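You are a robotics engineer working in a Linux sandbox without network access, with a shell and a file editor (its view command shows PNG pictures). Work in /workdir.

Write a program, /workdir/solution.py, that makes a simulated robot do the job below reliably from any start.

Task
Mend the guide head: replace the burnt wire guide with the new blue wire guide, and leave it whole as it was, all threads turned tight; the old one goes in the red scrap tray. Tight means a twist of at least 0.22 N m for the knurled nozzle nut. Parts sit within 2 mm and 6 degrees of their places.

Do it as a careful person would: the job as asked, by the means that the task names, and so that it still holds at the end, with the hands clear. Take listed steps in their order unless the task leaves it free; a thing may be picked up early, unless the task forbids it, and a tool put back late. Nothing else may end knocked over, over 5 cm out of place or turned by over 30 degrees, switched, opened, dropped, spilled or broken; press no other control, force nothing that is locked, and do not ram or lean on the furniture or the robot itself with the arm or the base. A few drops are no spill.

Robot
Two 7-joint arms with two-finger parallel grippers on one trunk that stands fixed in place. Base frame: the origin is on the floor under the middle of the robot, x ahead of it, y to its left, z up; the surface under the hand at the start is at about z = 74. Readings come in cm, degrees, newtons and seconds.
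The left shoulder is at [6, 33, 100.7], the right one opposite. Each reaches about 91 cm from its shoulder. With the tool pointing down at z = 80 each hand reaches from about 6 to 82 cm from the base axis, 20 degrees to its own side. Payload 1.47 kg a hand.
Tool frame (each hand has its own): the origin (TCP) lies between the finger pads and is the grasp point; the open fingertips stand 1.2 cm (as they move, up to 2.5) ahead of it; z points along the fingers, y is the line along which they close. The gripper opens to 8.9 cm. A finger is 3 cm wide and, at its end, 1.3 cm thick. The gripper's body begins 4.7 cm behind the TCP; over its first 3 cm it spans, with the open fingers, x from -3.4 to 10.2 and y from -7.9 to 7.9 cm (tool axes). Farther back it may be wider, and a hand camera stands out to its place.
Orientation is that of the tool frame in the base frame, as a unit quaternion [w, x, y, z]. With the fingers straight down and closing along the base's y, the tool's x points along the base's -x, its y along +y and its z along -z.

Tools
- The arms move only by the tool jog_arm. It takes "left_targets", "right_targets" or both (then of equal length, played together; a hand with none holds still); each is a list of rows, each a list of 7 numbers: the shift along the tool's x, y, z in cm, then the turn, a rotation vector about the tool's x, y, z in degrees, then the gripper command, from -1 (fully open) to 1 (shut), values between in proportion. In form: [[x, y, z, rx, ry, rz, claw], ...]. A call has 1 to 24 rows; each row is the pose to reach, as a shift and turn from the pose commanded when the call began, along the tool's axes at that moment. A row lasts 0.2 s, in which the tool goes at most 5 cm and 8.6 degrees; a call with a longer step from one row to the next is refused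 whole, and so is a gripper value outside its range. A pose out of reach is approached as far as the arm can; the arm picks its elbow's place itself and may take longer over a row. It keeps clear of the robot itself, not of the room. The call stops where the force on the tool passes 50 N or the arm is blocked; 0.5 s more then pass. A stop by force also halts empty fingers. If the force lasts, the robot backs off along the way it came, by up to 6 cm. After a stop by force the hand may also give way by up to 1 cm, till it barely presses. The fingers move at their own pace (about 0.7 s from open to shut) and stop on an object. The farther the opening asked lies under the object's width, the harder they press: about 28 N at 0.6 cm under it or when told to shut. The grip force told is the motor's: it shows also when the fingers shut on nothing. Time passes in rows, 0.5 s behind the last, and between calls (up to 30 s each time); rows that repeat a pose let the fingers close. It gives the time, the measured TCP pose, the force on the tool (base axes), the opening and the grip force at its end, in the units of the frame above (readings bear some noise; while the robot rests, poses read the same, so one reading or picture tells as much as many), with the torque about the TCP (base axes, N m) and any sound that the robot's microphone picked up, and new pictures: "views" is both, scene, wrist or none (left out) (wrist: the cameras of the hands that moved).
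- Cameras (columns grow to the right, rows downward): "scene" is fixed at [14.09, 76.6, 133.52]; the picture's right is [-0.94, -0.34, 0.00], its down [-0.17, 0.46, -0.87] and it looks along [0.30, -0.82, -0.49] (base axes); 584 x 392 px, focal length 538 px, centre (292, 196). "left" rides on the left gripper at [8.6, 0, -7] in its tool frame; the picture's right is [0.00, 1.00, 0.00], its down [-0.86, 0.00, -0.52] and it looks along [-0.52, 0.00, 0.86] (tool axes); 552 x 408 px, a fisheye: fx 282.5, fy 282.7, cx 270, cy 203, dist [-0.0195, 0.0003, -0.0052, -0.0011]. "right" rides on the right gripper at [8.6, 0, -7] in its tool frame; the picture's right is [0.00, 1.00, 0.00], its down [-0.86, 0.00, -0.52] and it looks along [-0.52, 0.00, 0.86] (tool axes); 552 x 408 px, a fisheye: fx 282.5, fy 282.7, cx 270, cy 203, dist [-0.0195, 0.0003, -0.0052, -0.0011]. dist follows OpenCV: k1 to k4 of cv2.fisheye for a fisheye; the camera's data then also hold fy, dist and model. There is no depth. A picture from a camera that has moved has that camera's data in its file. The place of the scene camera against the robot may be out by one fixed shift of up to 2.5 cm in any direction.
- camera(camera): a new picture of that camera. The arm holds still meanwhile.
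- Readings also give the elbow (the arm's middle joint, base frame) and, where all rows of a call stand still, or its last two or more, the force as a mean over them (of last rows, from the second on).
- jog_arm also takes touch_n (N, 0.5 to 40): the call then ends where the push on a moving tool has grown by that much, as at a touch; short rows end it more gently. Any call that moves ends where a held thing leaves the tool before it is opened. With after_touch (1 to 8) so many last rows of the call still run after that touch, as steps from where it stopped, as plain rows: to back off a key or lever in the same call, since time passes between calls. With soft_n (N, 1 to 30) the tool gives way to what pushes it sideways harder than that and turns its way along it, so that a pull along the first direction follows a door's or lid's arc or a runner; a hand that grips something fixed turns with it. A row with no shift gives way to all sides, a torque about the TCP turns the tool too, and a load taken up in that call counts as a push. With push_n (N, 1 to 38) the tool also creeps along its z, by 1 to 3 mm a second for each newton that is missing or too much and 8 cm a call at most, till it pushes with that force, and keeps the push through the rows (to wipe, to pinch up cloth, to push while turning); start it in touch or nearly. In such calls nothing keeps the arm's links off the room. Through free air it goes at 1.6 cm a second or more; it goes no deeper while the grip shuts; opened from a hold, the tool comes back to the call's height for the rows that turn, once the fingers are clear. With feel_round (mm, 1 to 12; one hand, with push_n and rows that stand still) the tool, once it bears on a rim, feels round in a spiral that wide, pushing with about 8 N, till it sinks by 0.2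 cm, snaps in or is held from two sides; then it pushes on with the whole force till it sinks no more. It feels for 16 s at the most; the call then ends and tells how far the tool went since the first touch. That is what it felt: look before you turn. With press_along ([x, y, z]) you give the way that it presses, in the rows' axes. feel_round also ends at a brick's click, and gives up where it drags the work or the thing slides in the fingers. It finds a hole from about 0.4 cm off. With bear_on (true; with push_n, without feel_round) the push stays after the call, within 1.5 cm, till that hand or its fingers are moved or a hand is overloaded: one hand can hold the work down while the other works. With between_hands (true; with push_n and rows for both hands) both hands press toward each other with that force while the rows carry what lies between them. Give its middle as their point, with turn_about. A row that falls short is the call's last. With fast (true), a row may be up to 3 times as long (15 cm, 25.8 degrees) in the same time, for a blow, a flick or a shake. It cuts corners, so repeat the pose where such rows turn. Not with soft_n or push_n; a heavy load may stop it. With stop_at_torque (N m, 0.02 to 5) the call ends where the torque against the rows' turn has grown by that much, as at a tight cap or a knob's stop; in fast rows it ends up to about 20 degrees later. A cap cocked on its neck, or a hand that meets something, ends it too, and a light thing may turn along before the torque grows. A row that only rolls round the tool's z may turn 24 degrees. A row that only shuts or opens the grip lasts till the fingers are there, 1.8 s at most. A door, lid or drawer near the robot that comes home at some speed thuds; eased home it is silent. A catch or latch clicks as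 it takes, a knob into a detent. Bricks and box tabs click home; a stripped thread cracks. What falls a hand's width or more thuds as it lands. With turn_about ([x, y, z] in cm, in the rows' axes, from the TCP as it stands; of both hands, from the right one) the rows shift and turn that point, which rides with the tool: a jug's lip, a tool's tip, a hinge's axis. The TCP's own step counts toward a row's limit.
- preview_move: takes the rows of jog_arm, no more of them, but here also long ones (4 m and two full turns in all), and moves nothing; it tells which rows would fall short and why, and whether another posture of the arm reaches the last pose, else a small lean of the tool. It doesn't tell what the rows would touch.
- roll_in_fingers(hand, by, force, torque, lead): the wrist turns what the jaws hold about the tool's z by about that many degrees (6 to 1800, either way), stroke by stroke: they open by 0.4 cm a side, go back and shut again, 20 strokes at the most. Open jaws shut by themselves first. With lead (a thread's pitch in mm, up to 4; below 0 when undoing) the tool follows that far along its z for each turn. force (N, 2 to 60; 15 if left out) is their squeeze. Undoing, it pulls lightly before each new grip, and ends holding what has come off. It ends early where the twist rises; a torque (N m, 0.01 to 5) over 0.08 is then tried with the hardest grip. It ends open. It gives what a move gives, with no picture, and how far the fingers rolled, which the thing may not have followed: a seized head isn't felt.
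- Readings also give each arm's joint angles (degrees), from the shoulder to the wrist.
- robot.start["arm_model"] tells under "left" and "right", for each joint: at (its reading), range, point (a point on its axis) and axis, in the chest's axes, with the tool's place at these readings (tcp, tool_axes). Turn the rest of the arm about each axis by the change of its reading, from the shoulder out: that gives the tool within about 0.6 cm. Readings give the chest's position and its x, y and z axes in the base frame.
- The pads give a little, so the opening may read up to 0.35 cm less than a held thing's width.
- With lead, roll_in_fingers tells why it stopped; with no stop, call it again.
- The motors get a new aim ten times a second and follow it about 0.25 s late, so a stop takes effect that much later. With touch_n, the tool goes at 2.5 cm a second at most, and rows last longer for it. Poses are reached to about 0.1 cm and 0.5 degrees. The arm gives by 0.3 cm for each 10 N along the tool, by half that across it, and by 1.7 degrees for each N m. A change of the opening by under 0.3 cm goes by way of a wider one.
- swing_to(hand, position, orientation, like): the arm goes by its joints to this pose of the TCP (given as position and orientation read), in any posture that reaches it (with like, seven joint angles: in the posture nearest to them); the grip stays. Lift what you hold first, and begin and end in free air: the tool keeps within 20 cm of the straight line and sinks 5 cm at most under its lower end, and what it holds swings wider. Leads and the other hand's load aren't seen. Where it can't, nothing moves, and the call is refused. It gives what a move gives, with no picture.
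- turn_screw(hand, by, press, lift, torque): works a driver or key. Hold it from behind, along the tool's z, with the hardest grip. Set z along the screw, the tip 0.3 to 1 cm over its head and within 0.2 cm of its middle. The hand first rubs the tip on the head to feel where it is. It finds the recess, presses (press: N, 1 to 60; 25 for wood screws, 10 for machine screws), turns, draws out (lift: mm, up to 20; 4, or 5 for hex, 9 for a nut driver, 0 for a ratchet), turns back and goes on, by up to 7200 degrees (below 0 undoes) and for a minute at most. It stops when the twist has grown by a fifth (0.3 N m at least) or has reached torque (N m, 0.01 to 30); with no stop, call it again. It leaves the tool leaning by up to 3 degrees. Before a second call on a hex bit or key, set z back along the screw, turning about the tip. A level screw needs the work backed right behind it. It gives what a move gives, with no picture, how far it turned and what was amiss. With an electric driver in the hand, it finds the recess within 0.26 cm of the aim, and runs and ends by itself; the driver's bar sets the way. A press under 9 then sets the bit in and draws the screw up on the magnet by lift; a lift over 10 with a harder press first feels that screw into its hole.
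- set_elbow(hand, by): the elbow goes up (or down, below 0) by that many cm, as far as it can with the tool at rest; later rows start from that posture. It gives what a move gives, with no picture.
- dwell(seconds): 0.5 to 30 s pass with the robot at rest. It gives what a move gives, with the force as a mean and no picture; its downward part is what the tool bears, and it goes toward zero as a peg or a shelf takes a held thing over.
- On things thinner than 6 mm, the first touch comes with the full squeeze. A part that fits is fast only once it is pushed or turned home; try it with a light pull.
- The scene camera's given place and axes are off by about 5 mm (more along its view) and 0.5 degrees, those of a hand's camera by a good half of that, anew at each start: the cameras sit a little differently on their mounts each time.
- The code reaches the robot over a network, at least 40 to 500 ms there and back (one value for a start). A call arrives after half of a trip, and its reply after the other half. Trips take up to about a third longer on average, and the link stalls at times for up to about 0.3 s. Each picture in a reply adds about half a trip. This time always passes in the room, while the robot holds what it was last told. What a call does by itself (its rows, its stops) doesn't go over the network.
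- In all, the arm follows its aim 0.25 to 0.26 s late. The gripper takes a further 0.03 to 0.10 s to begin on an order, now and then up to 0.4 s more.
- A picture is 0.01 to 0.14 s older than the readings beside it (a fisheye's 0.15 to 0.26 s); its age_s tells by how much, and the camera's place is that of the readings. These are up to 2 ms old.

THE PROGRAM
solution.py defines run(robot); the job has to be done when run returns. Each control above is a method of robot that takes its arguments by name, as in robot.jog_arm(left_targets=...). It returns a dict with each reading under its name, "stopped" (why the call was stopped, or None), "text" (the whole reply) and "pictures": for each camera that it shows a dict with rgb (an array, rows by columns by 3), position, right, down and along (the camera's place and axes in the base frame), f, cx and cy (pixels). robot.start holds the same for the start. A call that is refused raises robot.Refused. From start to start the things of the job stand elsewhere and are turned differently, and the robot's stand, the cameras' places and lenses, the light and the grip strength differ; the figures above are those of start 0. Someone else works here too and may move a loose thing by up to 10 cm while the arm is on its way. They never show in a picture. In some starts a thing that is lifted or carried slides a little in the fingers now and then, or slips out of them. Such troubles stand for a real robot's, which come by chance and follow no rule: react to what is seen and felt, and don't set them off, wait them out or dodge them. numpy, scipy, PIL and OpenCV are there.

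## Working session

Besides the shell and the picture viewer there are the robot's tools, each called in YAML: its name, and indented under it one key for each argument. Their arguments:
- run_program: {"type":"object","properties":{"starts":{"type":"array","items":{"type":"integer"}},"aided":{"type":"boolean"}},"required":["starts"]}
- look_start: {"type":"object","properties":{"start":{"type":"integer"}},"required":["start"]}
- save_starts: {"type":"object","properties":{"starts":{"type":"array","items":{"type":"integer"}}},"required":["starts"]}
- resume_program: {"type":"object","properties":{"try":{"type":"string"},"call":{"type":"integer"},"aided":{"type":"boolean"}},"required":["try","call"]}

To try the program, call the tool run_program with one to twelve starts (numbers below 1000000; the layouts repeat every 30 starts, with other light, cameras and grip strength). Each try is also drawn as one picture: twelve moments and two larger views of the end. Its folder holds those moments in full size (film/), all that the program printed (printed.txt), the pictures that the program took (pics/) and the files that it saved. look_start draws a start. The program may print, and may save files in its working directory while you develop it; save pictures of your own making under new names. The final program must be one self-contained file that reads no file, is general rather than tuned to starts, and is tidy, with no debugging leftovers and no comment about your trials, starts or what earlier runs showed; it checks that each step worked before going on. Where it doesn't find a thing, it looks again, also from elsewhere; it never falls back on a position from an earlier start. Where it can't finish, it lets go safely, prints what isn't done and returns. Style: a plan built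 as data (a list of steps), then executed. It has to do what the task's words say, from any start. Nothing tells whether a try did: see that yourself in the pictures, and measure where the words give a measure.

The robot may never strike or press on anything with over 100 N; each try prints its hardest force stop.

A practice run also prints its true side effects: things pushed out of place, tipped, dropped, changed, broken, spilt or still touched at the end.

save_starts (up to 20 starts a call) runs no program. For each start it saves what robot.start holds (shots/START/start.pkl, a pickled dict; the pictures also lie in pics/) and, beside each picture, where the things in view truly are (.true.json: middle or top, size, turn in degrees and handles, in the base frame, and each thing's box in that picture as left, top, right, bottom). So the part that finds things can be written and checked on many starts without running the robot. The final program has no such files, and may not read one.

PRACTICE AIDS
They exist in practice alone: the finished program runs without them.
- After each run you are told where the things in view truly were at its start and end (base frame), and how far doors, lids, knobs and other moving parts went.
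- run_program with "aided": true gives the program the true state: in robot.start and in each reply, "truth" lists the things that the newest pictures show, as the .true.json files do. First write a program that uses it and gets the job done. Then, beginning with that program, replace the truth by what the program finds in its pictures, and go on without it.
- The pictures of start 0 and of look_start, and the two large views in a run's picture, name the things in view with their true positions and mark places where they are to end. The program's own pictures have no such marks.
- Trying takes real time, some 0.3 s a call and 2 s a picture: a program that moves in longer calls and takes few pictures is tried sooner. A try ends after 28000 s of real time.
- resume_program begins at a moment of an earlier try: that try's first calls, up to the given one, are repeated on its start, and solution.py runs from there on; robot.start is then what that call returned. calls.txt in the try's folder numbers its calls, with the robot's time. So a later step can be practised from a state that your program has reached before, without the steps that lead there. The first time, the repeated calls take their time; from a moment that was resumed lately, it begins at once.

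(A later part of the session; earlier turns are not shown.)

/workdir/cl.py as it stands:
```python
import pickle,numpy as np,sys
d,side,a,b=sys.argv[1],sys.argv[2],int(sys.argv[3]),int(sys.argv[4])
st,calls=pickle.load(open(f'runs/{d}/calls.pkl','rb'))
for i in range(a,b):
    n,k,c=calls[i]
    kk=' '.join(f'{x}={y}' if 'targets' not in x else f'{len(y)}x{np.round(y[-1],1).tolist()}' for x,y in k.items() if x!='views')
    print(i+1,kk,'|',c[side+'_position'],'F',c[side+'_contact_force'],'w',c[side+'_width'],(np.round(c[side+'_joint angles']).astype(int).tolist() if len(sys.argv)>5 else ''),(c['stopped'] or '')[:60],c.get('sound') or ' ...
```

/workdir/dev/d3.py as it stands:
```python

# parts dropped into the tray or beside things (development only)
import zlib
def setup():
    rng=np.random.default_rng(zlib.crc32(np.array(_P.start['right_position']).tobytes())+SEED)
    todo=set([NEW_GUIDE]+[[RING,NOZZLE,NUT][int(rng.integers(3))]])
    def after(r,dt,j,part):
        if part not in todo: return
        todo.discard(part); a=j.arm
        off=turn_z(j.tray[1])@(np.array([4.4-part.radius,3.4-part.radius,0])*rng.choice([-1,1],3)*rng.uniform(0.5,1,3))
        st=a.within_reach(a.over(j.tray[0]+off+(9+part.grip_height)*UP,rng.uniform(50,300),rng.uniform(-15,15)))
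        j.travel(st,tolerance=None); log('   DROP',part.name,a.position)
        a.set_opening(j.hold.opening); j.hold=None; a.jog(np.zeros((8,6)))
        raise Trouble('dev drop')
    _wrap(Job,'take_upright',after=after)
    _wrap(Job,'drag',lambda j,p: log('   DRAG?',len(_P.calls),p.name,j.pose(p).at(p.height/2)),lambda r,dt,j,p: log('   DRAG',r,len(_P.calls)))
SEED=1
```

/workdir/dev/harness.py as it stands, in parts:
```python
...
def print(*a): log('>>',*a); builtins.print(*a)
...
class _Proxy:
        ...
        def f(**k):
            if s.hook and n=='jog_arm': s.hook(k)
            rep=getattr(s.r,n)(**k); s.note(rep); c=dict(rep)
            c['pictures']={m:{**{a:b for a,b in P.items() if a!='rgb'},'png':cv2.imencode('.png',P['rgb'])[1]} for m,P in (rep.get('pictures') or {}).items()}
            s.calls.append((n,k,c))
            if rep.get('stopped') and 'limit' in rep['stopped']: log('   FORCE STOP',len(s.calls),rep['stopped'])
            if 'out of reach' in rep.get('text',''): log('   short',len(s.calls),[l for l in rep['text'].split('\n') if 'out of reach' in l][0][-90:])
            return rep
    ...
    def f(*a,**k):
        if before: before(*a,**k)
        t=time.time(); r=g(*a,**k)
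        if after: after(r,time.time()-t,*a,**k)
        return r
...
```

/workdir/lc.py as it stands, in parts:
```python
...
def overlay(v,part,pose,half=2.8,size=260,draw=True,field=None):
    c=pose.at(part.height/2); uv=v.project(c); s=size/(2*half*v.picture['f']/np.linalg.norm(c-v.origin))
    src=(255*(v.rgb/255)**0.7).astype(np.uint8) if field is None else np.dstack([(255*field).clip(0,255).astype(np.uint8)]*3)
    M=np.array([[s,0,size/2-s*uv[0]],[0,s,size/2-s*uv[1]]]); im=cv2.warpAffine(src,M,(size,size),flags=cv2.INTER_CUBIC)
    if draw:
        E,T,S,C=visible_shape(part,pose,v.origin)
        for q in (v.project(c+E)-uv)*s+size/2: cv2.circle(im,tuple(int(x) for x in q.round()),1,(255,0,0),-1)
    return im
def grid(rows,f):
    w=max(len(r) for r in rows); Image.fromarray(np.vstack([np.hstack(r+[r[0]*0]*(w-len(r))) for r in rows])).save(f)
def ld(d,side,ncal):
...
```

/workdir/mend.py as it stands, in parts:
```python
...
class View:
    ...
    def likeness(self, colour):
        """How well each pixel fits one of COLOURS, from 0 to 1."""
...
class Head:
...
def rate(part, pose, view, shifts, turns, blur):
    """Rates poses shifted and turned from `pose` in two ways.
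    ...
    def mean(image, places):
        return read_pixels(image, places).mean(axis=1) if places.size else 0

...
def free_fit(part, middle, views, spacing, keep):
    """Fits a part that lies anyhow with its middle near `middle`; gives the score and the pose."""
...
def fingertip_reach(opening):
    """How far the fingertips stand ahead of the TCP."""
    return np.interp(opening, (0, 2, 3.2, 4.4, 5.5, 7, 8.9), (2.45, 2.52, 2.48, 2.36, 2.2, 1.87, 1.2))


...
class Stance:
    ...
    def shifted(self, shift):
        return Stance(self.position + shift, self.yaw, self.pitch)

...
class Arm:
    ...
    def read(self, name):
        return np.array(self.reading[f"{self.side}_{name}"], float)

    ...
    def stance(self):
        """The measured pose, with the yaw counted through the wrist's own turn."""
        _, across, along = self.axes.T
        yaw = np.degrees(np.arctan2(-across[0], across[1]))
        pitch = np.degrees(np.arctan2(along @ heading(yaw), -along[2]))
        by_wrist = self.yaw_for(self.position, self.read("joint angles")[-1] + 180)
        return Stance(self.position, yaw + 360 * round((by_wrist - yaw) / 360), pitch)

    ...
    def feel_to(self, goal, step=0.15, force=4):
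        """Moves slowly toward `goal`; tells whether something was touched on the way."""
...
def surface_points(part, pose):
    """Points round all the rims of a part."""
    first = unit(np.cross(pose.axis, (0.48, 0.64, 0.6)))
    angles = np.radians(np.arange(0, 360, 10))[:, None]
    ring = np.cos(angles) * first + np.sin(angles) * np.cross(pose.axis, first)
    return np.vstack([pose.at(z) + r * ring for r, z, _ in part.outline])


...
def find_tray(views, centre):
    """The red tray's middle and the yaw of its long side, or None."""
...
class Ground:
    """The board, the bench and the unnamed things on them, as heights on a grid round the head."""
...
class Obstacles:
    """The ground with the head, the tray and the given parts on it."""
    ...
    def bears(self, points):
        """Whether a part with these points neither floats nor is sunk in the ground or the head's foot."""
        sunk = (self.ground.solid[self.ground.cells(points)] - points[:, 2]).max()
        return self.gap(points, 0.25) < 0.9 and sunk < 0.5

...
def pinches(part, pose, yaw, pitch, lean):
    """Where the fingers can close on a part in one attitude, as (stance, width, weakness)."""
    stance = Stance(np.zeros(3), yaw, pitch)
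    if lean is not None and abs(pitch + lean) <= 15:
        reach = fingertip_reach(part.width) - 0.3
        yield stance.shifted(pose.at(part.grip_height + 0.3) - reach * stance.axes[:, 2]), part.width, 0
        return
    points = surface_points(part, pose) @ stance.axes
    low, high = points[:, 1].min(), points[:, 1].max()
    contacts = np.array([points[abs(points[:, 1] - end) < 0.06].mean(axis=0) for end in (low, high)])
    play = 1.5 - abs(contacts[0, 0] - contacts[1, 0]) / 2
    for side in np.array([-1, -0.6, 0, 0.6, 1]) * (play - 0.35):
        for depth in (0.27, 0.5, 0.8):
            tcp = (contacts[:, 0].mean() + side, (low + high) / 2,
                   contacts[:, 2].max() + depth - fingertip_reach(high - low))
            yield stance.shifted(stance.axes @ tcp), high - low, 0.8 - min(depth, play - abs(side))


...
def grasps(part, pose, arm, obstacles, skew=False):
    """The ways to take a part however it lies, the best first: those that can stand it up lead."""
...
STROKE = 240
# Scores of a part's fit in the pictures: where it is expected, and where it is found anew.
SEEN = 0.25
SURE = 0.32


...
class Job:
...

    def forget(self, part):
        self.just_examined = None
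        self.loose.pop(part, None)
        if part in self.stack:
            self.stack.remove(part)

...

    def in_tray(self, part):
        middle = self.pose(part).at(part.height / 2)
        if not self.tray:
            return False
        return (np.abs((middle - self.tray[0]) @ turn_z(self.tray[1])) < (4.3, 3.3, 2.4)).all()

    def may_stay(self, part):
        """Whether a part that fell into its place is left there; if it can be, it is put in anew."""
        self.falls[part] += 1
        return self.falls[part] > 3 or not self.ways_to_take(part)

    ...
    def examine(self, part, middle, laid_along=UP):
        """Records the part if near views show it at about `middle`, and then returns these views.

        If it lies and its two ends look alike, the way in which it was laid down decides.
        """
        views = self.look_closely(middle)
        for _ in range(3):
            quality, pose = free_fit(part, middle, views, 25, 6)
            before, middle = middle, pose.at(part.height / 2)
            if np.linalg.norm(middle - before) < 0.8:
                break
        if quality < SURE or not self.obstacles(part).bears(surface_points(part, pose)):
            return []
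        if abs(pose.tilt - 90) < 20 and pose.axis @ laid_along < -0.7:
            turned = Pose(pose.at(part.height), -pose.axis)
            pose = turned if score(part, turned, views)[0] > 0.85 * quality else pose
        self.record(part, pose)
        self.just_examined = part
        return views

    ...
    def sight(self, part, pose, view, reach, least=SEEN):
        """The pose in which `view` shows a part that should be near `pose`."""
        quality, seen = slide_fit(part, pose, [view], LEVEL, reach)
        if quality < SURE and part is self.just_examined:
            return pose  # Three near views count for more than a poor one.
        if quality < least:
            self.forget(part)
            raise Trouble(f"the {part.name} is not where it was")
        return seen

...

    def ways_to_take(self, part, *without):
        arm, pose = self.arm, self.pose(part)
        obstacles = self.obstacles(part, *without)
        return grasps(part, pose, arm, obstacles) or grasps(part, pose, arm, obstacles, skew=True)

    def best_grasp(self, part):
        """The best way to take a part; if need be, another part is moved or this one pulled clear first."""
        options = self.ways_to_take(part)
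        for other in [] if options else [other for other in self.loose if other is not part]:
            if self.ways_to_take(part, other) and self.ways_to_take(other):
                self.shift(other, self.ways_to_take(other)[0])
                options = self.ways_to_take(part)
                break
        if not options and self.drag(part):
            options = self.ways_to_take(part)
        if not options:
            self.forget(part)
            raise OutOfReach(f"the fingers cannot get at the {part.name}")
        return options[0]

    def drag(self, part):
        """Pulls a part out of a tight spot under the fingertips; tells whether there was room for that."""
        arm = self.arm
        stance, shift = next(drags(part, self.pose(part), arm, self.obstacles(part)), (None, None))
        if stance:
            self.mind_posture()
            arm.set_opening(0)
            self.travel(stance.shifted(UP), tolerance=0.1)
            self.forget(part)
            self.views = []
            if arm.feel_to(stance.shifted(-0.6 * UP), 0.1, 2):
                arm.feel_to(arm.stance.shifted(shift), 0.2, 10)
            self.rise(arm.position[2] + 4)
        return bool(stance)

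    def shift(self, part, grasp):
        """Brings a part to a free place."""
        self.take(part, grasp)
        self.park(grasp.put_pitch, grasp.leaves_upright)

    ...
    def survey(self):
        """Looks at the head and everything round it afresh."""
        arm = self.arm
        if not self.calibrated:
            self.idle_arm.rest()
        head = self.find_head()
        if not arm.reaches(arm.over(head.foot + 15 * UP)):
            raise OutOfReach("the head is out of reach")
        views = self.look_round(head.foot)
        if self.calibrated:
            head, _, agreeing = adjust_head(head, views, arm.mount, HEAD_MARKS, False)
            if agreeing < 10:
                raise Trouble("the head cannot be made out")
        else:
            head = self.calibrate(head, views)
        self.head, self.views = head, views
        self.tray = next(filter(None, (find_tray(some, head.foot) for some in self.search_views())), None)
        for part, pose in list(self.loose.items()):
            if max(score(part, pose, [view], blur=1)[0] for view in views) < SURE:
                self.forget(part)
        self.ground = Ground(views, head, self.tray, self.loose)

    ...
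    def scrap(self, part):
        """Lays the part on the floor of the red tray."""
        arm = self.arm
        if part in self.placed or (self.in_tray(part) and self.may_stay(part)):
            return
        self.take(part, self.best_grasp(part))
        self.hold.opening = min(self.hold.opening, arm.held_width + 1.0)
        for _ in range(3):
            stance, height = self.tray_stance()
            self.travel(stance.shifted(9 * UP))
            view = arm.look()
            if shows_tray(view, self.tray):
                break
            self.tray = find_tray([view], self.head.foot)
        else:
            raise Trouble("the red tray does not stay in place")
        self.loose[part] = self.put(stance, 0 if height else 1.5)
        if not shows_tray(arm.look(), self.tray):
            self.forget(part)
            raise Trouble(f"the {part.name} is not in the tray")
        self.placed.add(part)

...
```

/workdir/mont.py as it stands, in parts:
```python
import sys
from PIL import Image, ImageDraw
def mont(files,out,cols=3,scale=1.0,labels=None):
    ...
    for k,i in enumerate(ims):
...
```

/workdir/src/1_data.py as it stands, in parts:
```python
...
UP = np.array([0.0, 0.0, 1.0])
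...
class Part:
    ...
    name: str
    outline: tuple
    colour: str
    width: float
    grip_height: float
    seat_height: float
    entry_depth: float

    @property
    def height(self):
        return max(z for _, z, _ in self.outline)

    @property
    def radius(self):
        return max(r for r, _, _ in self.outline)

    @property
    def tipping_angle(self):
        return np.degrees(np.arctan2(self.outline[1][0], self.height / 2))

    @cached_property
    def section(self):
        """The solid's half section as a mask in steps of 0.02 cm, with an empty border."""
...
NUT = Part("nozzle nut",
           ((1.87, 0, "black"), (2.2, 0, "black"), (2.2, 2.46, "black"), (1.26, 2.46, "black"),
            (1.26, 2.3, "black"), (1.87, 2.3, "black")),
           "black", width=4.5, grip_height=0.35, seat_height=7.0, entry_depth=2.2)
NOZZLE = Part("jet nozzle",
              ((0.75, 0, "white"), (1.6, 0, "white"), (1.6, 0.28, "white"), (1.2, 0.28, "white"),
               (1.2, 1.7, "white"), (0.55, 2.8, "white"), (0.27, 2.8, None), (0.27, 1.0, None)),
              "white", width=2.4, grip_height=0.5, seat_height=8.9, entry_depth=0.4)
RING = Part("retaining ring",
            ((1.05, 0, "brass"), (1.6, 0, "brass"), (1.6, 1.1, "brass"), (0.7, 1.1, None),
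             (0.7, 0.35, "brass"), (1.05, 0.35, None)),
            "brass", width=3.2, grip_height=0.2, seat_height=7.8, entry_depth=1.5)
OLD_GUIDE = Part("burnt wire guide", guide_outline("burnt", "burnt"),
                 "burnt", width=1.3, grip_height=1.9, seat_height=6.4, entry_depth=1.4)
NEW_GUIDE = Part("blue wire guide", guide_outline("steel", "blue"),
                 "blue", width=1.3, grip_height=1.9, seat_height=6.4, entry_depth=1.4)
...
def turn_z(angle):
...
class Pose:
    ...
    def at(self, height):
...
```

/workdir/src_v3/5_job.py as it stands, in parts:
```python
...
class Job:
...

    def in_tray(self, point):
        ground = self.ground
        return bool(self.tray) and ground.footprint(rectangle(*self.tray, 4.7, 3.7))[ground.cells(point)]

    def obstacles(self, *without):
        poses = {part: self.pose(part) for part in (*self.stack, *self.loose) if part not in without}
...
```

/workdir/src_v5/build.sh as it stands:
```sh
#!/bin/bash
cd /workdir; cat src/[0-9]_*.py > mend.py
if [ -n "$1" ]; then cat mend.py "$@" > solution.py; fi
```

```bash
cd /workdir; f(){ grep -v -e short -e "spot " -e "tray \[" -e "\] head" runs/$1/out.txt | sed -n "/$2/,\$p" | awk '!/free 40/ || ($6>0.3)' | cut -c1-140 | head -$3; echo ======; }; f 035_start1 "DROP blue" 24; f 035_start10 "DROP blue" 22; f 035_start15 "fit retaining ring: the part left" 50
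```

```text
   DROP blue wire guide [33.67 -2.65 85.87]
>> fit blue wire guide: dev drop
[212] t 387.10 recover right 
[215] t 392.80 survey right
[225] t 410.00 fit right blue wire guide
[225] t 410.00 locate right blue wire guide
    [225] free 40 q 0.29 at [36.61 -5.19 75.93] tilt 27 err [ 0.51  0.31 -0.47] true tilt 77 dt 1.15
    [225] free 40 q 0.28 at [32.92  3.13 79.83] tilt 142 err [-3.18  8.63  3.43] true tilt 77 dt 1.01
    [225] free 40 q 0.18 at [31.91  1.94 75.71] tilt 116 err [-4.19  7.44 -0.69] true tilt 77 dt 0.96
    [225] free 40 q 0.26 at [ 27.98 -37.26  76.32] tilt 156 err [ -8.12 -31.76  -0.08] true tilt 77 dt 1.11
    [225] free 40 q 0.11 at [33.28 -0.5  76.26] tilt 103 err [-2.82  5.   -0.14] true tilt 77 dt 0.98
    [225] free 40 q 0.26 at [ 27.88 -35.28  77.5 ] tilt 158 err [ -8.22 -29.78   1.1 ] true tilt 77 dt 0.99
    [225] free 40 q 0.29 at [ 32.15 -37.14  76.8 ] tilt 151 err [ -3.95 -31.64   0.4 ] true tilt 77 dt 1.01
    [225] free 40 q 0.18 at [36.33 -4.51 77.6 ] tilt 44 err [0.23 0.99 1.2 ] true tilt 77 dt 0.96
    [238] free 25 q 0.29 at [36.11 -5.47 76.31] tilt 77 err [ 0.01  0.03 -0.09] true tilt 77 dt 2.00
    [251] free 25 q 0.15 at [ 31.44 -38.32  77.84] tilt 116 err [ -4.66 -32.82   1.44] true tilt 77 dt 1.97
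    [251] free 25 q 0.13 at [ 32.06 -38.97  77.03] tilt 151 err [ -4.04 -33.47   0.63] true tilt 77 dt 1.60
    [251] free 25 q 0.29 at [ 32.68 -39.97  75.06] tilt 144 err [ -3.42 -34.47  -1.34] true tilt 77 dt 1.61
    [264] free 25 q 0.20 at [32.96  3.13 79.09] tilt 94 err [-3.14  8.63  2.69] true tilt 77 dt 2.00
    [281] free 25 q 0.12 at [ 27.75 -38.09  77.37] tilt 130 err [ -8.35 -32.59   0.97] true tilt 77 dt 2.00
    [281] free 25 q 0.15 at [ 28.87 -38.42  76.98] tilt 163 err [ -7.23 -32.92   0.58] true tilt 77 dt 1.62
    [281] free 25 q 0.16 at [ 29.84 -39.3   75.26] tilt 118 err [ -6.26 -33.8   -1.14] true tilt 77 dt 1.60
    [294] free 25 q 0.13 at [ 28.14 -36.39  76.65] tilt 65 err [ -7.96 -30.89   0.25] true tilt 77 dt 2.00
    [294] free 25 q 0.14 at [ 27.8  -36.36  76.55] tilt 70 err [ -8.3  -30.86   0.15] true tilt 77 dt 1.61
======
   DROP blue wire guide [29.88 -7.21 85.93]
>> fit blue wire guide: dev drop
[210] t 393.50 recover right 
[213] t 399.10 survey right
[223] t 418.30 fit right blue wire guide
[223] t 418.30 locate right blue wire guide
    [223] free 40 q 0.40 at [29.86 -7.09 76.82] tilt 2 err [-0.04  0.01  0.02] true tilt 0 dt 1.10
    [223] free 40 q 0.23 at [32.89  3.07 79.63] tilt 135 err [ 2.99 10.17  2.83] true tilt 0 dt 0.95
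    [223] free 40 q 0.32 at [ 26.57 -37.37  76.23] tilt 152 err [ -3.33 -30.27  -0.57] true tilt 0 dt 0.99
    [223] free 40 q 0.32 at [ 26.97 -36.15  77.03] tilt 153 err [ -2.93 -29.05   0.23] true tilt 0 dt 0.98
    [223] free 40 q 0.28 at [ 28.67 -35.81  77.37] tilt 152 err [ -1.23 -28.71   0.57] true tilt 0 dt 1.00
    [223] free 40 q 0.30 at [ 27.31 -35.44  77.55] tilt 154 err [ -2.59 -28.34   0.75] true tilt 0 dt 0.98
    [223] free 40 q 0.33 at [ 26.72 -36.62  76.7 ] tilt 154 err [ -3.18 -29.52  -0.1 ] true tilt 0 dt 0.98
    [223] free 40 q 0.29 at [ 31.99 -35.22  78.03] tilt 150 err [  2.09 -28.12   1.23] true tilt 0 dt 1.01
    [236] free 25 q 0.63 at [29.86 -7.11 76.83] tilt 0 err [-0.04 -0.01  0.03] true tilt 0 dt 1.97
   DRAG? 236 blue wire guide [29.86 -7.11 76.83]
   DRAG True 243
[243] t 477.30 locate right blue wire guide
[243] t 477.30 survey right
    [256] free 40 q 0.41 at [29.88 -7.19 76.79] tilt 2 err [-0.02 -0.09 -0.01] true tilt 0 dt 1.11
    [256] free 40 q 0.26 at [32.95  3.07 79.65] tilt 142 err [ 3.05 10.17  2.85] true tilt 0 dt 0.98
    [256] free 40 q 0.27 at [ 26.91 -37.23  76.26] tilt 150 err [ -2.99 -30.13  -0.54] true tilt 0 dt 1.01
======
>> fit retaining ring: the part left the fingers
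[536] t 1024.00 recover right 
[540] t 1030.30 survey right
[550] t 1047.80 fit right retaining ring
[550] t 1047.80 locate right retaining ring
    [550] free 40 q 0.81 at [32.15 -6.88 75.85] tilt 7 err [-0.05 -0.08 -0.05] true tilt 0 dt 1.80
    [550] free 40 q 0.22 at [32.87  3.34 78.51] tilt 101 err [ 0.67 10.14  2.61] true tilt 0 dt 1.56
    [550] free 40 q 0.55 at [32.3  -6.59 77.39] tilt 13 err [0.1  0.21 1.49] true tilt 0 dt 1.40
    [550] free 40 q 0.24 at [32.81  3.82 82.24] tilt 99 err [ 0.61 10.62  6.34] true tilt 0 dt 1.47
    [550] free 40 q 0.17 at [33.23  2.78 76.89] tilt 45 err [1.03 9.58 0.99] true tilt 0 dt 1.02
    [550] free 40 q 0.16 at [43.13 -6.82 77.85] tilt 47 err [10.93 -0.02  1.95] true tilt 0 dt 0.91
    [550] free 40 q 0.17 at [26.23 19.78 75.63] tilt 118 err [-5.97 26.58 -0.27] true tilt 0 dt 0.94
    [550] free 40 q 0.49 at [31.97 -7.27 75.2 ] tilt 178 err [-0.23 -0.47 -0.7 ] true tilt 0 dt 0.93
    [563] free 25 q 0.74 at [32.21 -6.75 75.96] tilt 1 err [0.01 0.05 0.06] true tilt 0 dt 1.91
   DRAG? 563 retaining ring [32.21 -6.75 75.96]
   DRAG True 573
[573] t 1112.70 locate right retaining ring
[573] t 1112.70 survey right
    [587] free 40 q 0.83 at [32.54 -6.7  75.86] tilt 7 err [-0.06 -0.1  -0.04] true tilt 0 dt 1.05
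    [587] free 40 q 0.23 at [32.91  3.36 78.69] tilt 102 err [0.31 9.96 2.79] true tilt 0 dt 0.95
    [587] free 40 q 0.33 at [32.43 -5.81 77.99] tilt 35 err [-0.17  0.79  2.09] true tilt 0 dt 0.91
    [587] free 40 q 0.15 at [32.33  2.52 77.25] tilt 97 err [-0.27  9.12  1.35] true tilt 0 dt 0.90
    [587] free 40 q 0.69 at [32.45 -6.93 75.35] tilt 5 err [-0.15 -0.33 -0.55] true tilt 0 dt 0.93
    [587] free 40 q 0.24 at [32.92  3.81 82.38] tilt 101 err [ 0.32 10.41  6.48] true tilt 0 dt 0.92
    [587] free 40 q 0.16 at [43.18 -6.8  77.94] tilt 132 err [10.58 -0.2   2.04] true tilt 0 dt 0.92
    [587] free 40 q 0.17 at [26.22 19.7  75.68] tilt 115 err [-6.38 26.3  -0.22] true tilt 0 dt 0.97
    [600] free 25 q 0.79 at [32.61 -6.58 75.95] tilt 1 err [0.01 0.02 0.05] true tilt 0 dt 3.31
>> fit retaining ring: the fingers cannot get at the retaining ring
[600] t 1174.80 recover right 
[602] t 3.40 survey left
[619] t 1216.10 fit left retaining ring
[619] t 1216.10 locate left retaining ring
    [619] free 40 q 0.76 at [32.61 -6.62 75.89] tilt 2 err [ 0.01 -0.02 -0.01] true tilt 0 dt 1.98
    [619] free 40 q 0.22 at [33.05  3.42 78.38] tilt 86 err [ 0.45 10.02  2.48] true tilt 0 dt 1.52
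    [619] free 40 q 0.48 at [32.68 -6.09 77.2 ] tilt 162 err [0.08 0.51 1.3 ] true tilt 0 dt 0.96
    [619] free 40 q 0.26 at [33.01  3.64 82.45] tilt 103 err [ 0.41 10.24  6.55] true tilt 0 dt 0.91
    [619] free 40 q 0.15 at [33.48  2.77 77.32] tilt 54 err [0.88 9.37 1.42] true tilt 0 dt 0.98
    [619] free 40 q 0.20 at [32.87 -4.7  79.32] tilt 104 err [0.27 1.9  3.42] true tilt 0 dt 0.92
    [619] free 40 q 0.14 at [44.85 -4.93 77.96] tilt 50 err [12.25  1.67  2.06] true tilt 0 dt 0.89
    [619] free 40 q 0.50 at [32.48 -7.06 75.23] tilt 137 err [-0.12 -0.46 -0.67] true tilt 0 dt 0.91
    [631] free 25 q 0.78 at [32.61 -6.58 75.94] tilt 1 err [0.01 0.02 0.04] true tilt 0 dt 1.80
   DRAG? 631 retaining ring [32.61 -6.58 75.94]
   DRAG True 647
[647] t 1297.00 locate left retaining ring
[647] t 1297.00 survey left
    [660] free 40 q 0.76 at [32.63 -6.62 75.85] tilt 2 err [ 0.03 -0.02 -0.05] true tilt 0 dt 2.01
    [660] free 40 q 0.23 at [33.04  3.42 78.39] tilt 86 err [ 0.44 10.02  2.49] true tilt 0 dt 2.01
    [660] free 40 q 0.49 at [32.71 -6.07 77.21] tilt 159 err [0.11 0.53 1.31] true tilt 0 dt 1.46
    [660] free 40 q 0.25 at [32.93  3.67 82.51] tilt 77 err [ 0.33 10.27  6.61] true tilt 0 dt 0.94
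    [660] free 40 q 0.15 at [33.36  2.74 76.86] tilt 127 err [0.76 9.34 0.96] true tilt 0 dt 0.93
======
```

```bash
cd /workdir; python3 cl.py 035_start10 right 236 243 | cut -c1-210; python3 cl.py 035_start15 right 563 573 | cut -c1-210; grep -h -A1 "DRAG?" runs/035_start1[05]/out.txt runs/035_start25/out.txt | grep "DRAG?" ; grep -h "  take" runs/035_start15/out.txt | cut -c1-130 | sed -n 5,20p
```

```text
237 1x[0.0, 0.0, 0.0, 0.0, 0.0, 0.0, 1.0] | [29.78, -7.03, 85.79] F [0.0, -1.7, 0.2] w 0.01   
238 9x[-0.1, -0.1, 4.1, 0.2, 0.3, -2.9, 1.0] touch_n=4 | [29.96, -7.19, 81.8] F [0.5, -0.5, -0.9] w 0.01   
239 2x[0.1, 0.1, 0.1, -0.3, -0.5, 0.1, 1.0] | [29.85, -7.12, 81.75] F [0.0, -0.4, -0.1] w 0.01   
240 17x[-0.0, 0.0, 1.6, 0.1, 0.3, 0.0, 1.0] touch_n=2 | [29.8, -7.15, 80.73] F [0.3, 0.0, -0.2] w 0.01  stopped in row 13 (right hand): the force on the tool change 
241 18x[-3.4, 0.9, 0.0, 0.1, -0.0, -0.0, 1.0] touch_n=10 | [33.28, -6.18, 80.67] F [0.1, -0.8, -0.3] w 0.01   
242 9x[0.0, -0.0, -2.5, -0.1, 0.0, -0.0, 1.0] touch_n=7 | [33.15, -6.14, 83.16] F [0.7, 0.1, 0.7] w 0.01   
243 2x[-0.1, -0.0, -1.5, -0.1, 0.0, -0.0, 1.0] | [33.4, -6.18, 84.63] F [0.0, 0.2, 0.2] w 0.01   
564 1x[0.0, 0.0, 0.0, 0.0, 0.0, 0.0, 1.0] | [32.24, -6.78, 84.77] F [-0.7, 0.3, -0.9] w 0.0   
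565 2x[0.0, 0.0, 0.0, 0.2, -0.0, -0.0, 1.0] | [32.24, -6.78, 84.77] F [-0.1, 0.5, -0.5] w 0.0   
566 23x[-0.2, -0.1, -0.0, 0.2, -0.5, 171.4, 1.0] | [32.36, -7.03, 84.87] F [0.5, 0.3, 0.6] w 0.0   
567 13x[0.2, -0.1, 0.1, 0.5, -0.2, 93.6, 1.0] | [32.53, -6.92, 84.72] F [-0.7, -1.0, 0.6] w 0.0   
568 10x[0.0, 0.0, 4.7, -0.2, 0.1, -0.2, 1.0] touch_n=4 | [32.46, -6.89, 79.98] F [0.1, 0.5, -0.1] w 0.0   
569 2x[0.1, -0.1, 0.0, -0.2, -0.0, -0.2, 1.0] | [32.5, -6.98, 79.97] F [0.0, 0.4, 0.5] w 0.0   
570 17x[-0.0, -0.0, 1.6, 0.1, -0.1, 0.4, 1.0] touch_n=2 | [32.59, -7.06, 78.94] F [-0.1, 0.3, 0.9] w 0.0  stopped in row 14 (right hand): the force on the tool change 
571 18x[-1.8, -3.0, -0.0, 0.1, 0.0, 0.0, 1.0] touch_n=10 | [35.61, -5.24, 78.91] F [0.1, -0.2, 0.3] w 0.0   
572 9x[0.0, 0.0, -2.5, 0.1, 0.0, 0.0, 1.0] touch_n=7 | [35.6, -5.26, 81.45] F [-0.5, -0.1, -0.9] w 0.0   
573 2x[-0.0, -0.0, -1.5, -0.0, -0.1, -0.1, 1.0] | [35.63, -5.22, 82.85] F [-0.3, -0.1, -0.7] w 0.0   
   DRAG? 236 blue wire guide [29.86 -7.11 76.83]
   DRAG? 300 blue wire guide [29.86 -7.11 76.82]
   DRAG? 382 blue wire guide [32.44 -6.5  76.58]
   DRAG? 668 blue wire guide [31.88 -6.65 76.3 ]
   DRAG? 712 blue wire guide [31.74 -6.79 76.96]
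   DRAG? 902 blue wire guide [31.91 -6.64 76.3 ]
   DRAG? 945 blue wire guide [31.9  -6.64 76.28]
   DRAG? 1091 blue wire guide [31.88 -6.63 76.32]
   DRAG? 563 retaining ring [32.21 -6.75 75.96]
   DRAG? 631 retaining ring [32.61 -6.58 75.94]
   DRAG? 704 retaining ring [32.65 -6.54 75.95]
   DRAG? 773 retaining ring [33.36 -6.27 76.  ]
   DRAG? 840 retaining ring [33.49 -6.21 75.94]
```

```bash
cd /workdir; grep "free 25" runs/035_start1/out.txt runs/035_start25/out.txt runs/035_start10/out.txt runs/035_start15/out.txt | python3 -c "
import sys,re,numpy as np
T=[];F=[]
for l in sys.stdin:
    m=re.search(r'start(\d+).*\[(\d+)\] free 25 q (\S+) at \[(.*?)\] tilt (\d+) err \[(.*?)\] true tilt (\d+)',l)
    if not m: continue
    e=np.linalg.norm(np.array(m[6].split(),float)); (T if e<0.8 else F).append((int(m[1]),int(m[2]),float(m[3]),int(m[5]),int(m[7]),np.array(m[4].split(),float).round().tolist()))
print([t[:5] for t in T if t[2]<0.45]); print(sorted(F,key=lambda f:-f[2])[:12])
"; cat > t27.py <<'E'
from lc import *
arm,head,views,near=ld('035_start1','right',225)
nv=near(238)
q,pose=free_fit(NEW_GUIDE,np.array([36.1,-5.5,76.4]),nv,25,6); print(q,pose)
for v in nv: print(rate(NEW_GUIDE,pose,v,np.zeros((1,3)),None,0))
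grid([[overlay(v,NEW_GUIDE,pose,half=4,size=250,draw=False) for v in nv]+[overlay(nv[0],NEW_GUIDE,pose,half=4,size=250)],[overlay(v,NEW_GUIDE,pose,half=4,size=250,draw=False,field=v.likeness('blue')) for v in nv]+[overlay(nv[0],NEW_GUIDE,pose,half=4,size=250,draw=False,field=nv[0].likeness('steel'))]],'pics/a.png')
E
python3 t27.py
```

```text
[(1, 238, 0.29, 77, 77), (1, 392, 0.24, 21, 77), (1, 392, 0.29, 83, 77), (1, 452, 0.28, 78, 77), (1, 661, 0.3, 78, 77), (1, 780, 0.3, 78, 77), (1, 1009, 0.29, 77, 77), (1, 1215, 0.29, 76, 77), (1, 1418, 0.29, 77, 77), (1, 1621, 0.3, 77, 77), (1, 1833, 0.3, 76, 77), (1, 1858, 0.25, 65, 77), (1, 1858, 0.28, 121, 77), (25, 229, 0.27, 112, 108), (25, 712, 0.33, 105, 108), (10, 348, 0.34, 108, 108), (10, 382, 0.36, 118, 108), (10, 520, 0.33, 75, 77), (10, 520, 0.33, 75, 77), (10, 668, 0.34, 77, 77), (10, 712, 0.34, 76, 77), (10, 712, 0.33, 113, 77), (10, 762, 0.33, 76, 77), (10, 762, 0.33, 75, 77), (10, 902, 0.32, 74, 77), (10, 945, 0.35, 75, 77), (10, 1091, 0.36, 75, 77), (15, 281, 0.32, 109, 77), (15, 390, 0.35, 126, 90)]
[(1, 1430, 0.34, 177, 77, [33.0, -40.0, 75.0]), (1, 740, 0.32, 161, 77, [33.0, -40.0, 75.0]), (1, 1098, 0.32, 178, 77, [33.0, -40.0, 75.0]), (1, 530, 0.31, 160, 77, [33.0, -40.0, 75.0]), (1, 1300, 0.31, 178, 77, [33.0, -40.0, 74.0]), (25, 286, 0.31, 174, 108, [26.0, -29.0, 75.0]), (25, 699, 0.31, 157, 108, [26.0, -29.0, 75.0]), (25, 699, 0.31, 157, 108, [26.0, -29.0, 75.0]), (10, 553, 0.31, 138, 77, [29.0, -40.0, 75.0]), (10, 631, 0.31, 151, 77, [26.0, -39.0, 75.0]), (10, 656, 0.31, 135, 77, [31.0, -40.0, 75.0]), (10, 699, 0.31, 163, 77, [33.0, -40.0, 75.0])]
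0.2777280254781812 Pose(foot=array([35.99, -6.94, 76.1 ]), axis=array([0.26, 0.95, 0.19]))
(array([0.06]), array([0.24], dtype=float32))
(array([0.13]), array([0.17], dtype=float32))
(array([0.04]), array([0.18], dtype=float32))
```

View /workdir/pics/a.png

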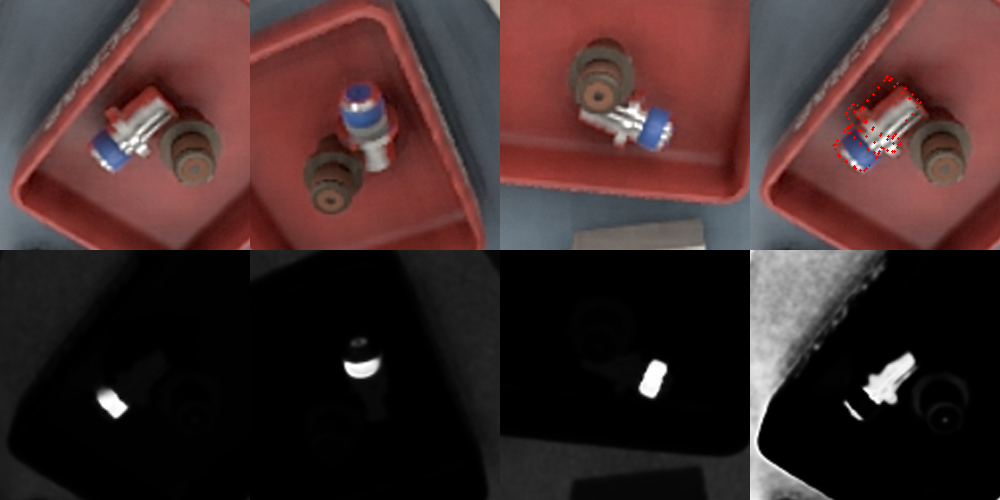

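```bash
cd /workdir; cat > t28.py <<'E'
import re,glob,numpy as np,collections
T=collections.defaultdict(list);F=collections.defaultdict(list); first=[]
for f in sorted(glob.glob('runs/0[23]*_start*/out.txt')):
    if int(f[5:8])<27: continue
    part=None; head=None; tray=None; last={}; n=0
    for l in open(f):
        m=re.search(r'\] head \[(.*?)\]',l)
        if m: head=np.array(m[1].split(),float)
        m=re.search(r'tray \[(.*?)\]',l)
        if m: tray=np.array(m[1].split(),float)
        m=re.search(r't \S+ (locate|fit|scrap|set_aside) \w+ (.*)',l)
        if m: part=m[2].strip(); n+=m[1]=='locate'
        m=re.search(r'\[(\d+)\] free 25 q (\S+) at \[(.*?)\] tilt (\d+) err \[(.*?)\] true tilt (\d+)',l)
        if m:
            p=np.array(m[3].split(),float); d=p-head
            where='tray' if tray is not None and np.linalg.norm((p-tray)[:2])<4.3 else 'board' if abs(d[1])<25 and -11<d[0]<19 else 'off'
            last[m[1]]=(part,where,np.linalg.norm(np.array(m[5].split(),float))<0.8,float(m[2]),f[5:-8],p.round().tolist())
    for part,where,ok,q,ff,p in last.values(): (T if ok else F)[part,where].append((q,ff,p))
for k in sorted(set(T)|set(F)):
    t=sorted(T[k]); f=sorted(F[k],reverse=True)
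    print(k,'true',len(t),[x[0] for x in t[:6]],'| false',len(f),[x[0] for x in f[:6]])
E
python3 t28.py; grep -h "free 40" runs/032_start*/out.txt runs/026_start*/out.txt | awk '$1=="[17]"||$1=="[18]"||$1=="[19]"||$1=="[20]"||$1=="[21]"{print $5}' | sort | tr '\n' ' '
```

```text
('blue wire guide', 'board') true 92 [0.21, 0.4, 0.47, 0.47, 0.48, 0.48] | false 26 [0.32, 0.29, 0.28, 0.26, 0.26, 0.26]
('blue wire guide', 'off') true 1 [0.64] | false 106 [0.34, 0.32, 0.31, 0.31, 0.31, 0.31]
('blue wire guide', 'tray') true 35 [0.27, 0.28, 0.28, 0.29, 0.29, 0.29] | false 3 [0.3, 0.26, 0.25]
('burnt wire guide', 'board') true 30 [0.45, 0.49, 0.53, 0.54, 0.54, 0.55] | false 0 []
('burnt wire guide', 'off') true 3 [0.59, 0.68, 0.77] | false 0 []
('burnt wire guide', 'tray') true 7 [0.31, 0.39, 0.4, 0.42, 0.49, 0.5] | false 0 []
('jet nozzle', 'board') true 75 [0.86, 0.87, 0.89, 0.89, 0.91, 0.91] | false 88 [0.33, 0.32, 0.32, 0.31, 0.31, 0.31]
('jet nozzle', 'off') true 12 [0.69, 0.69, 0.69, 0.7, 0.7, 0.7] | false 4 [0.33, 0.32, 0.31, 0.31]
('jet nozzle', 'tray') true 1 [0.64] | false 0 []
('nozzle nut', 'board') true 88 [0.44, 0.45, 0.47, 0.47, 0.48, 0.5] | false 74 [0.49, 0.48, 0.47, 0.47, 0.44, 0.44]
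('nozzle nut', 'off') true 14 [0.52, 0.53, 0.57, 0.58, 0.58, 0.59] | false 24 [0.36, 0.34, 0.34, 0.33, 0.31, 0.26]
('nozzle nut', 'tray') true 0 [] | false 1 [0.33]
('retaining ring', 'board') true 42 [0.65, 0.7, 0.72, 0.72, 0.72, 0.73] | false 0 []
('retaining ring', 'off') true 8 [0.42, 0.43, 0.44, 0.44, 0.45, 0.45] | false 0 []
('retaining ring', 'tray') true 10 [0.74, 0.78, 0.79, 0.79, 0.79, 0.8] | false 0 []
0.19 0.24 0.40 0.44 0.46 0.47 0.48 0.48 0.51 0.55 0.55 0.56 grep: runs/026_start*/out.txt: No such file or directory
```

```bash
cd /workdir; python3 - <<'E'
def sub(f,a,b):
    s=open(f).read(); assert s.count(a)==1,(f,a,s.count(a)); open(f,'w').write(s.replace(a,b))
D='src/1_data.py'; M='src/4_map.py'; J='src/5_job.py'
sub(D,'''    @property
    def tipping_angle(self):''','''    @property
    def shoulder(self):
        """The number of the outline's highest corner at which the part is `width` wide."""
        return max(index for index, (r, _, _) in enumerate(self.outline) if abs(2 * r - self.width) < 0.12)

    @property
    def tipping_angle(self):''')
sub(M,'''    points = surface_points(part, pose) @ stance.axes
    low, high = points[:, 1].min(), points[:, 1].max()
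    contacts = np.array([points[abs(points[:, 1] - end) < 0.06].mean(axis=0) for end in (low, high)])
    play = 1.5 - abs(contacts[0, 0] - contacts[1, 0]) / 2
    for side in np.array([-1, -0.6, 0, 0.6, 1]) * (play - 0.35):
        for depth in (0.27, 0.5, 0.8):
            tcp = (contacts[:, 0].mean() + side, (low + high) / 2,
                   contacts[:, 2].max() + depth - fingertip_reach(high - low))
            yield stance.shifted(stance.axes @ tcp), high - low, 0.8 - min(depth, play - abs(side))
''','''    whole = surface_points(part, pose) @ stance.axes
    shoulder = whole.reshape(len(part.outline), -1, 3)[part.shoulder]
    for points in (whole, shoulder) if lean is None else (whole,):
        low, high = points[:, 1].min(), points[:, 1].max()
        contacts = np.array([points[abs(points[:, 1] - end) < 0.06].mean(axis=0) for end in (low, high)])
        wider = whole[abs(whole[:, 1] - (low + high) / 2) > (high - low) / 2 + 0.05]
        play = 1.5 - abs(contacts[0, 0] - contacts[1, 0]) / 2
        for side, depth in product(np.array([-1, -0.6, 0, 0.6, 1]) * (play - 0.35), (0.27, 0.5, 0.8)):
            x, tip = contacts[:, 0].mean() + side, contacts[:, 2].max() + depth
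            if not ((abs(wider[:, 0] - x) < 1.7) & (wider[:, 2] < tip + 0.2)).any():
                tcp = (x, (low + high) / 2, tip - fingertip_reach(high - low))
                yield stance.shifted(stance.axes @ tcp), high - low, 0.8 - min(depth, play - abs(side))
''')
sub(M,'''    """Where the fingers can close on a part in one attitude, as (stance, width, weakness)."""
''','''    """Where the fingers can close on a part in one attitude, as (stance, width, weakness).

    Fingers along the axis take it at its grip; others at its widest or, if skew, also by its shoulder.
    """
''')
sub(J,'''# Scores of a part's fit in the pictures: where it is expected, and where it is found anew.
SEEN = 0.25
SURE = 0.32
''','''# Scores of a part's fit in the pictures: enough where it is expected, clear there, and enough anywhere.
SEEN, CLEAR, SURE = 0.25, 0.32, 0.38
''')
sub(J,"if quality < SURE and part is self.just_examined","if quality < CLEAR and part is self.just_examined")
sub(J,"for view in views) < SURE:","for view in views) < CLEAR:")
sub(J,'''    def in_tray(self, part):
        middle = self.pose(part).at(part.height / 2)
        if not self.tray:
            return False
        return (np.abs((middle - self.tray[0]) @ turn_z(self.tray[1])) < (4.3, 3.3, 2.4)).all()
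''','''    def in_tray(self, point):
        if not self.tray:
            return False
        return (np.abs((point - self.tray[0]) @ turn_z(self.tray[1])) < (4.3, 3.3, 2.4)).all()
''')
sub(J,'''    def forget(self, part):''','''    def middle(self, part):
        return self.pose(part).at(part.height / 2)

    def forget(self, part):''')
sub(J,"(self.in_tray(part) and self.may_stay(part))","(self.in_tray(self.middle(part)) and self.may_stay(part))")
sub(J,'''        if quality < SURE or not self.obstacles(part)''','''        faint = part in (OLD_GUIDE, NEW_GUIDE) and self.in_tray(middle)  # Both look reddish there.
        if quality < (SEEN if faint else SURE) or not self.obstacles(part)''')
sub(J,'''        if quality < (SEEN if faint else SURE) or not self.obstacles(part).bears(surface_points(part, pose)):
''','''        borne = self.obstacles(part).bears(surface_points(part, pose))
        if quality < (SEEN if faint else SURE) or not borne:
''')
sub(J,'''    def ways_to_take(self, part, *without):
        arm, pose = self.arm, self.pose(part)
        obstacles = self.obstacles(part, *without)
''','''    def ways_to_take(self, part):
        arm, pose, obstacles = self.arm, self.pose(part), self.obstacles(part)
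''')
sub(J,'''        """The best way to take a part; if need be, another part is moved or this one pulled clear first."""
        options = self.ways_to_take(part)
        for other in [] if options else [other for other in self.loose if other is not part]:
            if self.ways_to_take(part, other) and self.ways_to_take(other):
                self.shift(other, self.ways_to_take(other)[0])
                options = self.ways_to_take(part)
                break
''','''        """The best way to take a part; if need be, its neighbours are moved or it is pulled clear first."""
        options = self.ways_to_take(part)
        for other in [other for other in self.loose if other is not part]:
            if not options and np.linalg.norm(self.middle(other) - self.middle(part)) < 7:
                for grasp in self.ways_to_take(other)[:1]:
                    self.shift(other, grasp)
                    options = self.ways_to_take(part)
''')
sub(J,'''                arm.feel_to(arm.stance.shifted(shift), 0.2, 10)
''','''                arm.feel_to(arm.stance.shifted(-0.2 * UP), 0.2, 12)
                arm.feel_to(arm.stance.shifted(shift), 0.2, 12)
''')
E
src/build.sh dev/harness.py dev/d3.py; awk 'length>108' mend.py; grep -n "SURE\|CLEAR" mend.py
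cat > t26.py <<'E'
from lc import *
import time
print([p.outline[p.shoulder] for p in (NUT,NOZZLE,RING,OLD_GUIDE)])
def tst(d,side,n,n2,part,at,others):
    arm,head,views,near=ld(d,side,n); nv=near(n2); tray=find_tray(views,head.foot)
    q,pose=free_fit(part,np.array(at),nv,25,6)
    if pose.tilt<10: pose=Pose(pose.foot,UP)
    g=Ground(views+nv,head,tray,{part:pose,**others}); print(d,part.name,'q %.2f'%q,pose.at(part.height/2),round(pose.tilt))
    P={part:pose,**others}
    for p in P:
      for oth in ([{k:v for k,v in P.items() if k is not p},{}] if p is part else [{part:pose}]):
        ob=Obstacles(g,head,tray,oth); t=time.time(); a=grasps(p,P[p],arm,ob); b=grasps(p,P[p],arm,ob,True)
        print('   ',p.name,len(oth),len(a),len(b),(b[0].stance.position,b[0].stance.pitch,round(b[0].width,2),round(b[0].cost,1)) if b else '', 'dt %.1f'%(time.time()-t))
B=lambda x,y:{OLD_GUIDE:Pose(np.array([x,y,75.38]),UP)}
tst('035_start10','right',223,236,NEW_GUIDE,(29.9,-7.1,76.8),B(31.2,-9.1))
tst('035_start1','right',225,238,NEW_GUIDE,(36.1,-5.5,76.4),B(34.3,-6.0))
tst('035_start15','right',550,563,RING,(32.2,-6.8,75.9),B(34.6,-4.9))
tst('030_start15','right',411,424,NEW_GUIDE,(37.6,-3.9,76.4),B(34.8,-4.8))
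tst('029_start12','left',164,200,NOZZLE,(17.1,-4.2,74.8),{})
E
python3 t26.py
```

```text
1048:SEEN, CLEAR, SURE = 0.25, 0.32, 0.38
1211:        if quality < (SEEN if faint else SURE) or not borne:
1250:        if quality < CLEAR and part is self.just_examined:
1519:            if max(score(part, pose, [view], blur=1)[0] for view in views) < CLEAR:
[(2.2, 2.46, 'black'), (1.2, 1.7, 'white'), (1.6, 1.1, 'brass'), (0.66, 2.8, 'burnt')]
035_start10 blue wire guide q 0.62 [29.85 -7.11 76.83] 0
    blue wire guide 1 0 186 (array([29.05, -6.31, 80.18]), 0, np.float64(1.32), np.float64(39.5)) dt 1.3
    blue wire guide 0 0 816 (array([29.18, -7.11, 80.18]), 0, np.float64(1.32), np.float64(37.9)) dt 1.6
    burnt wire guide 1 39 436 (array([32.  , -9.9 , 80.18]), 0, np.float64(1.32), np.float64(39.4)) dt 1.3
035_start1 blue wire guide q 0.28 [36.37 -5.57 76.37] 79
    blue wire guide 1 0 2 (array([35.31, -5.61, 78.61]), 0, np.float64(3.09), np.float64(42.3)) dt 0.4
    blue wire guide 0 0 8 (array([35.31, -5.61, 78.38]), 0, np.float64(3.09), np.float64(42.1)) dt 0.4
    burnt wire guide 1 202 1247 (array([33.63, -6.  , 80.18]), 0, np.float64(1.32), np.float64(37.9)) dt 1.7
035_start15 retaining ring q 0.74 [32.2  -6.76 75.95] 0
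    retaining ring 1 0 0  dt 1.2
    retaining ring 0 0 0  dt 1.3
    burnt wire guide 1 529 1729 (array([33.93, -4.9 , 80.18]), 0, np.float64(1.32), np.float64(37.9)) dt 1.8
030_start15 blue wire guide q 0.37 [37.68 -3.9  76.57] 117
    blue wire guide 1 0 0  dt 0.6
    blue wire guide 0 0 0  dt 0.7
    burnt wire guide 1 195 768 (array([33.68, -4.8 , 80.41]), 0, np.float64(1.32), np.float64(38.6)) dt 1.6
029_start12 jet nozzle q 0.69 [17.16 -4.16 74.81] 49
    jet nozzle 0 0 635 (array([18.04, -4.16, 76.96]), 0, np.float64(2.4), np.float64(38.0)) dt 0.5
    jet nozzle 0 0 635 (array([18.04, -4.16, 76.96]), 0, np.float64(2.4), np.float64(38.0)) dt 0.5
```

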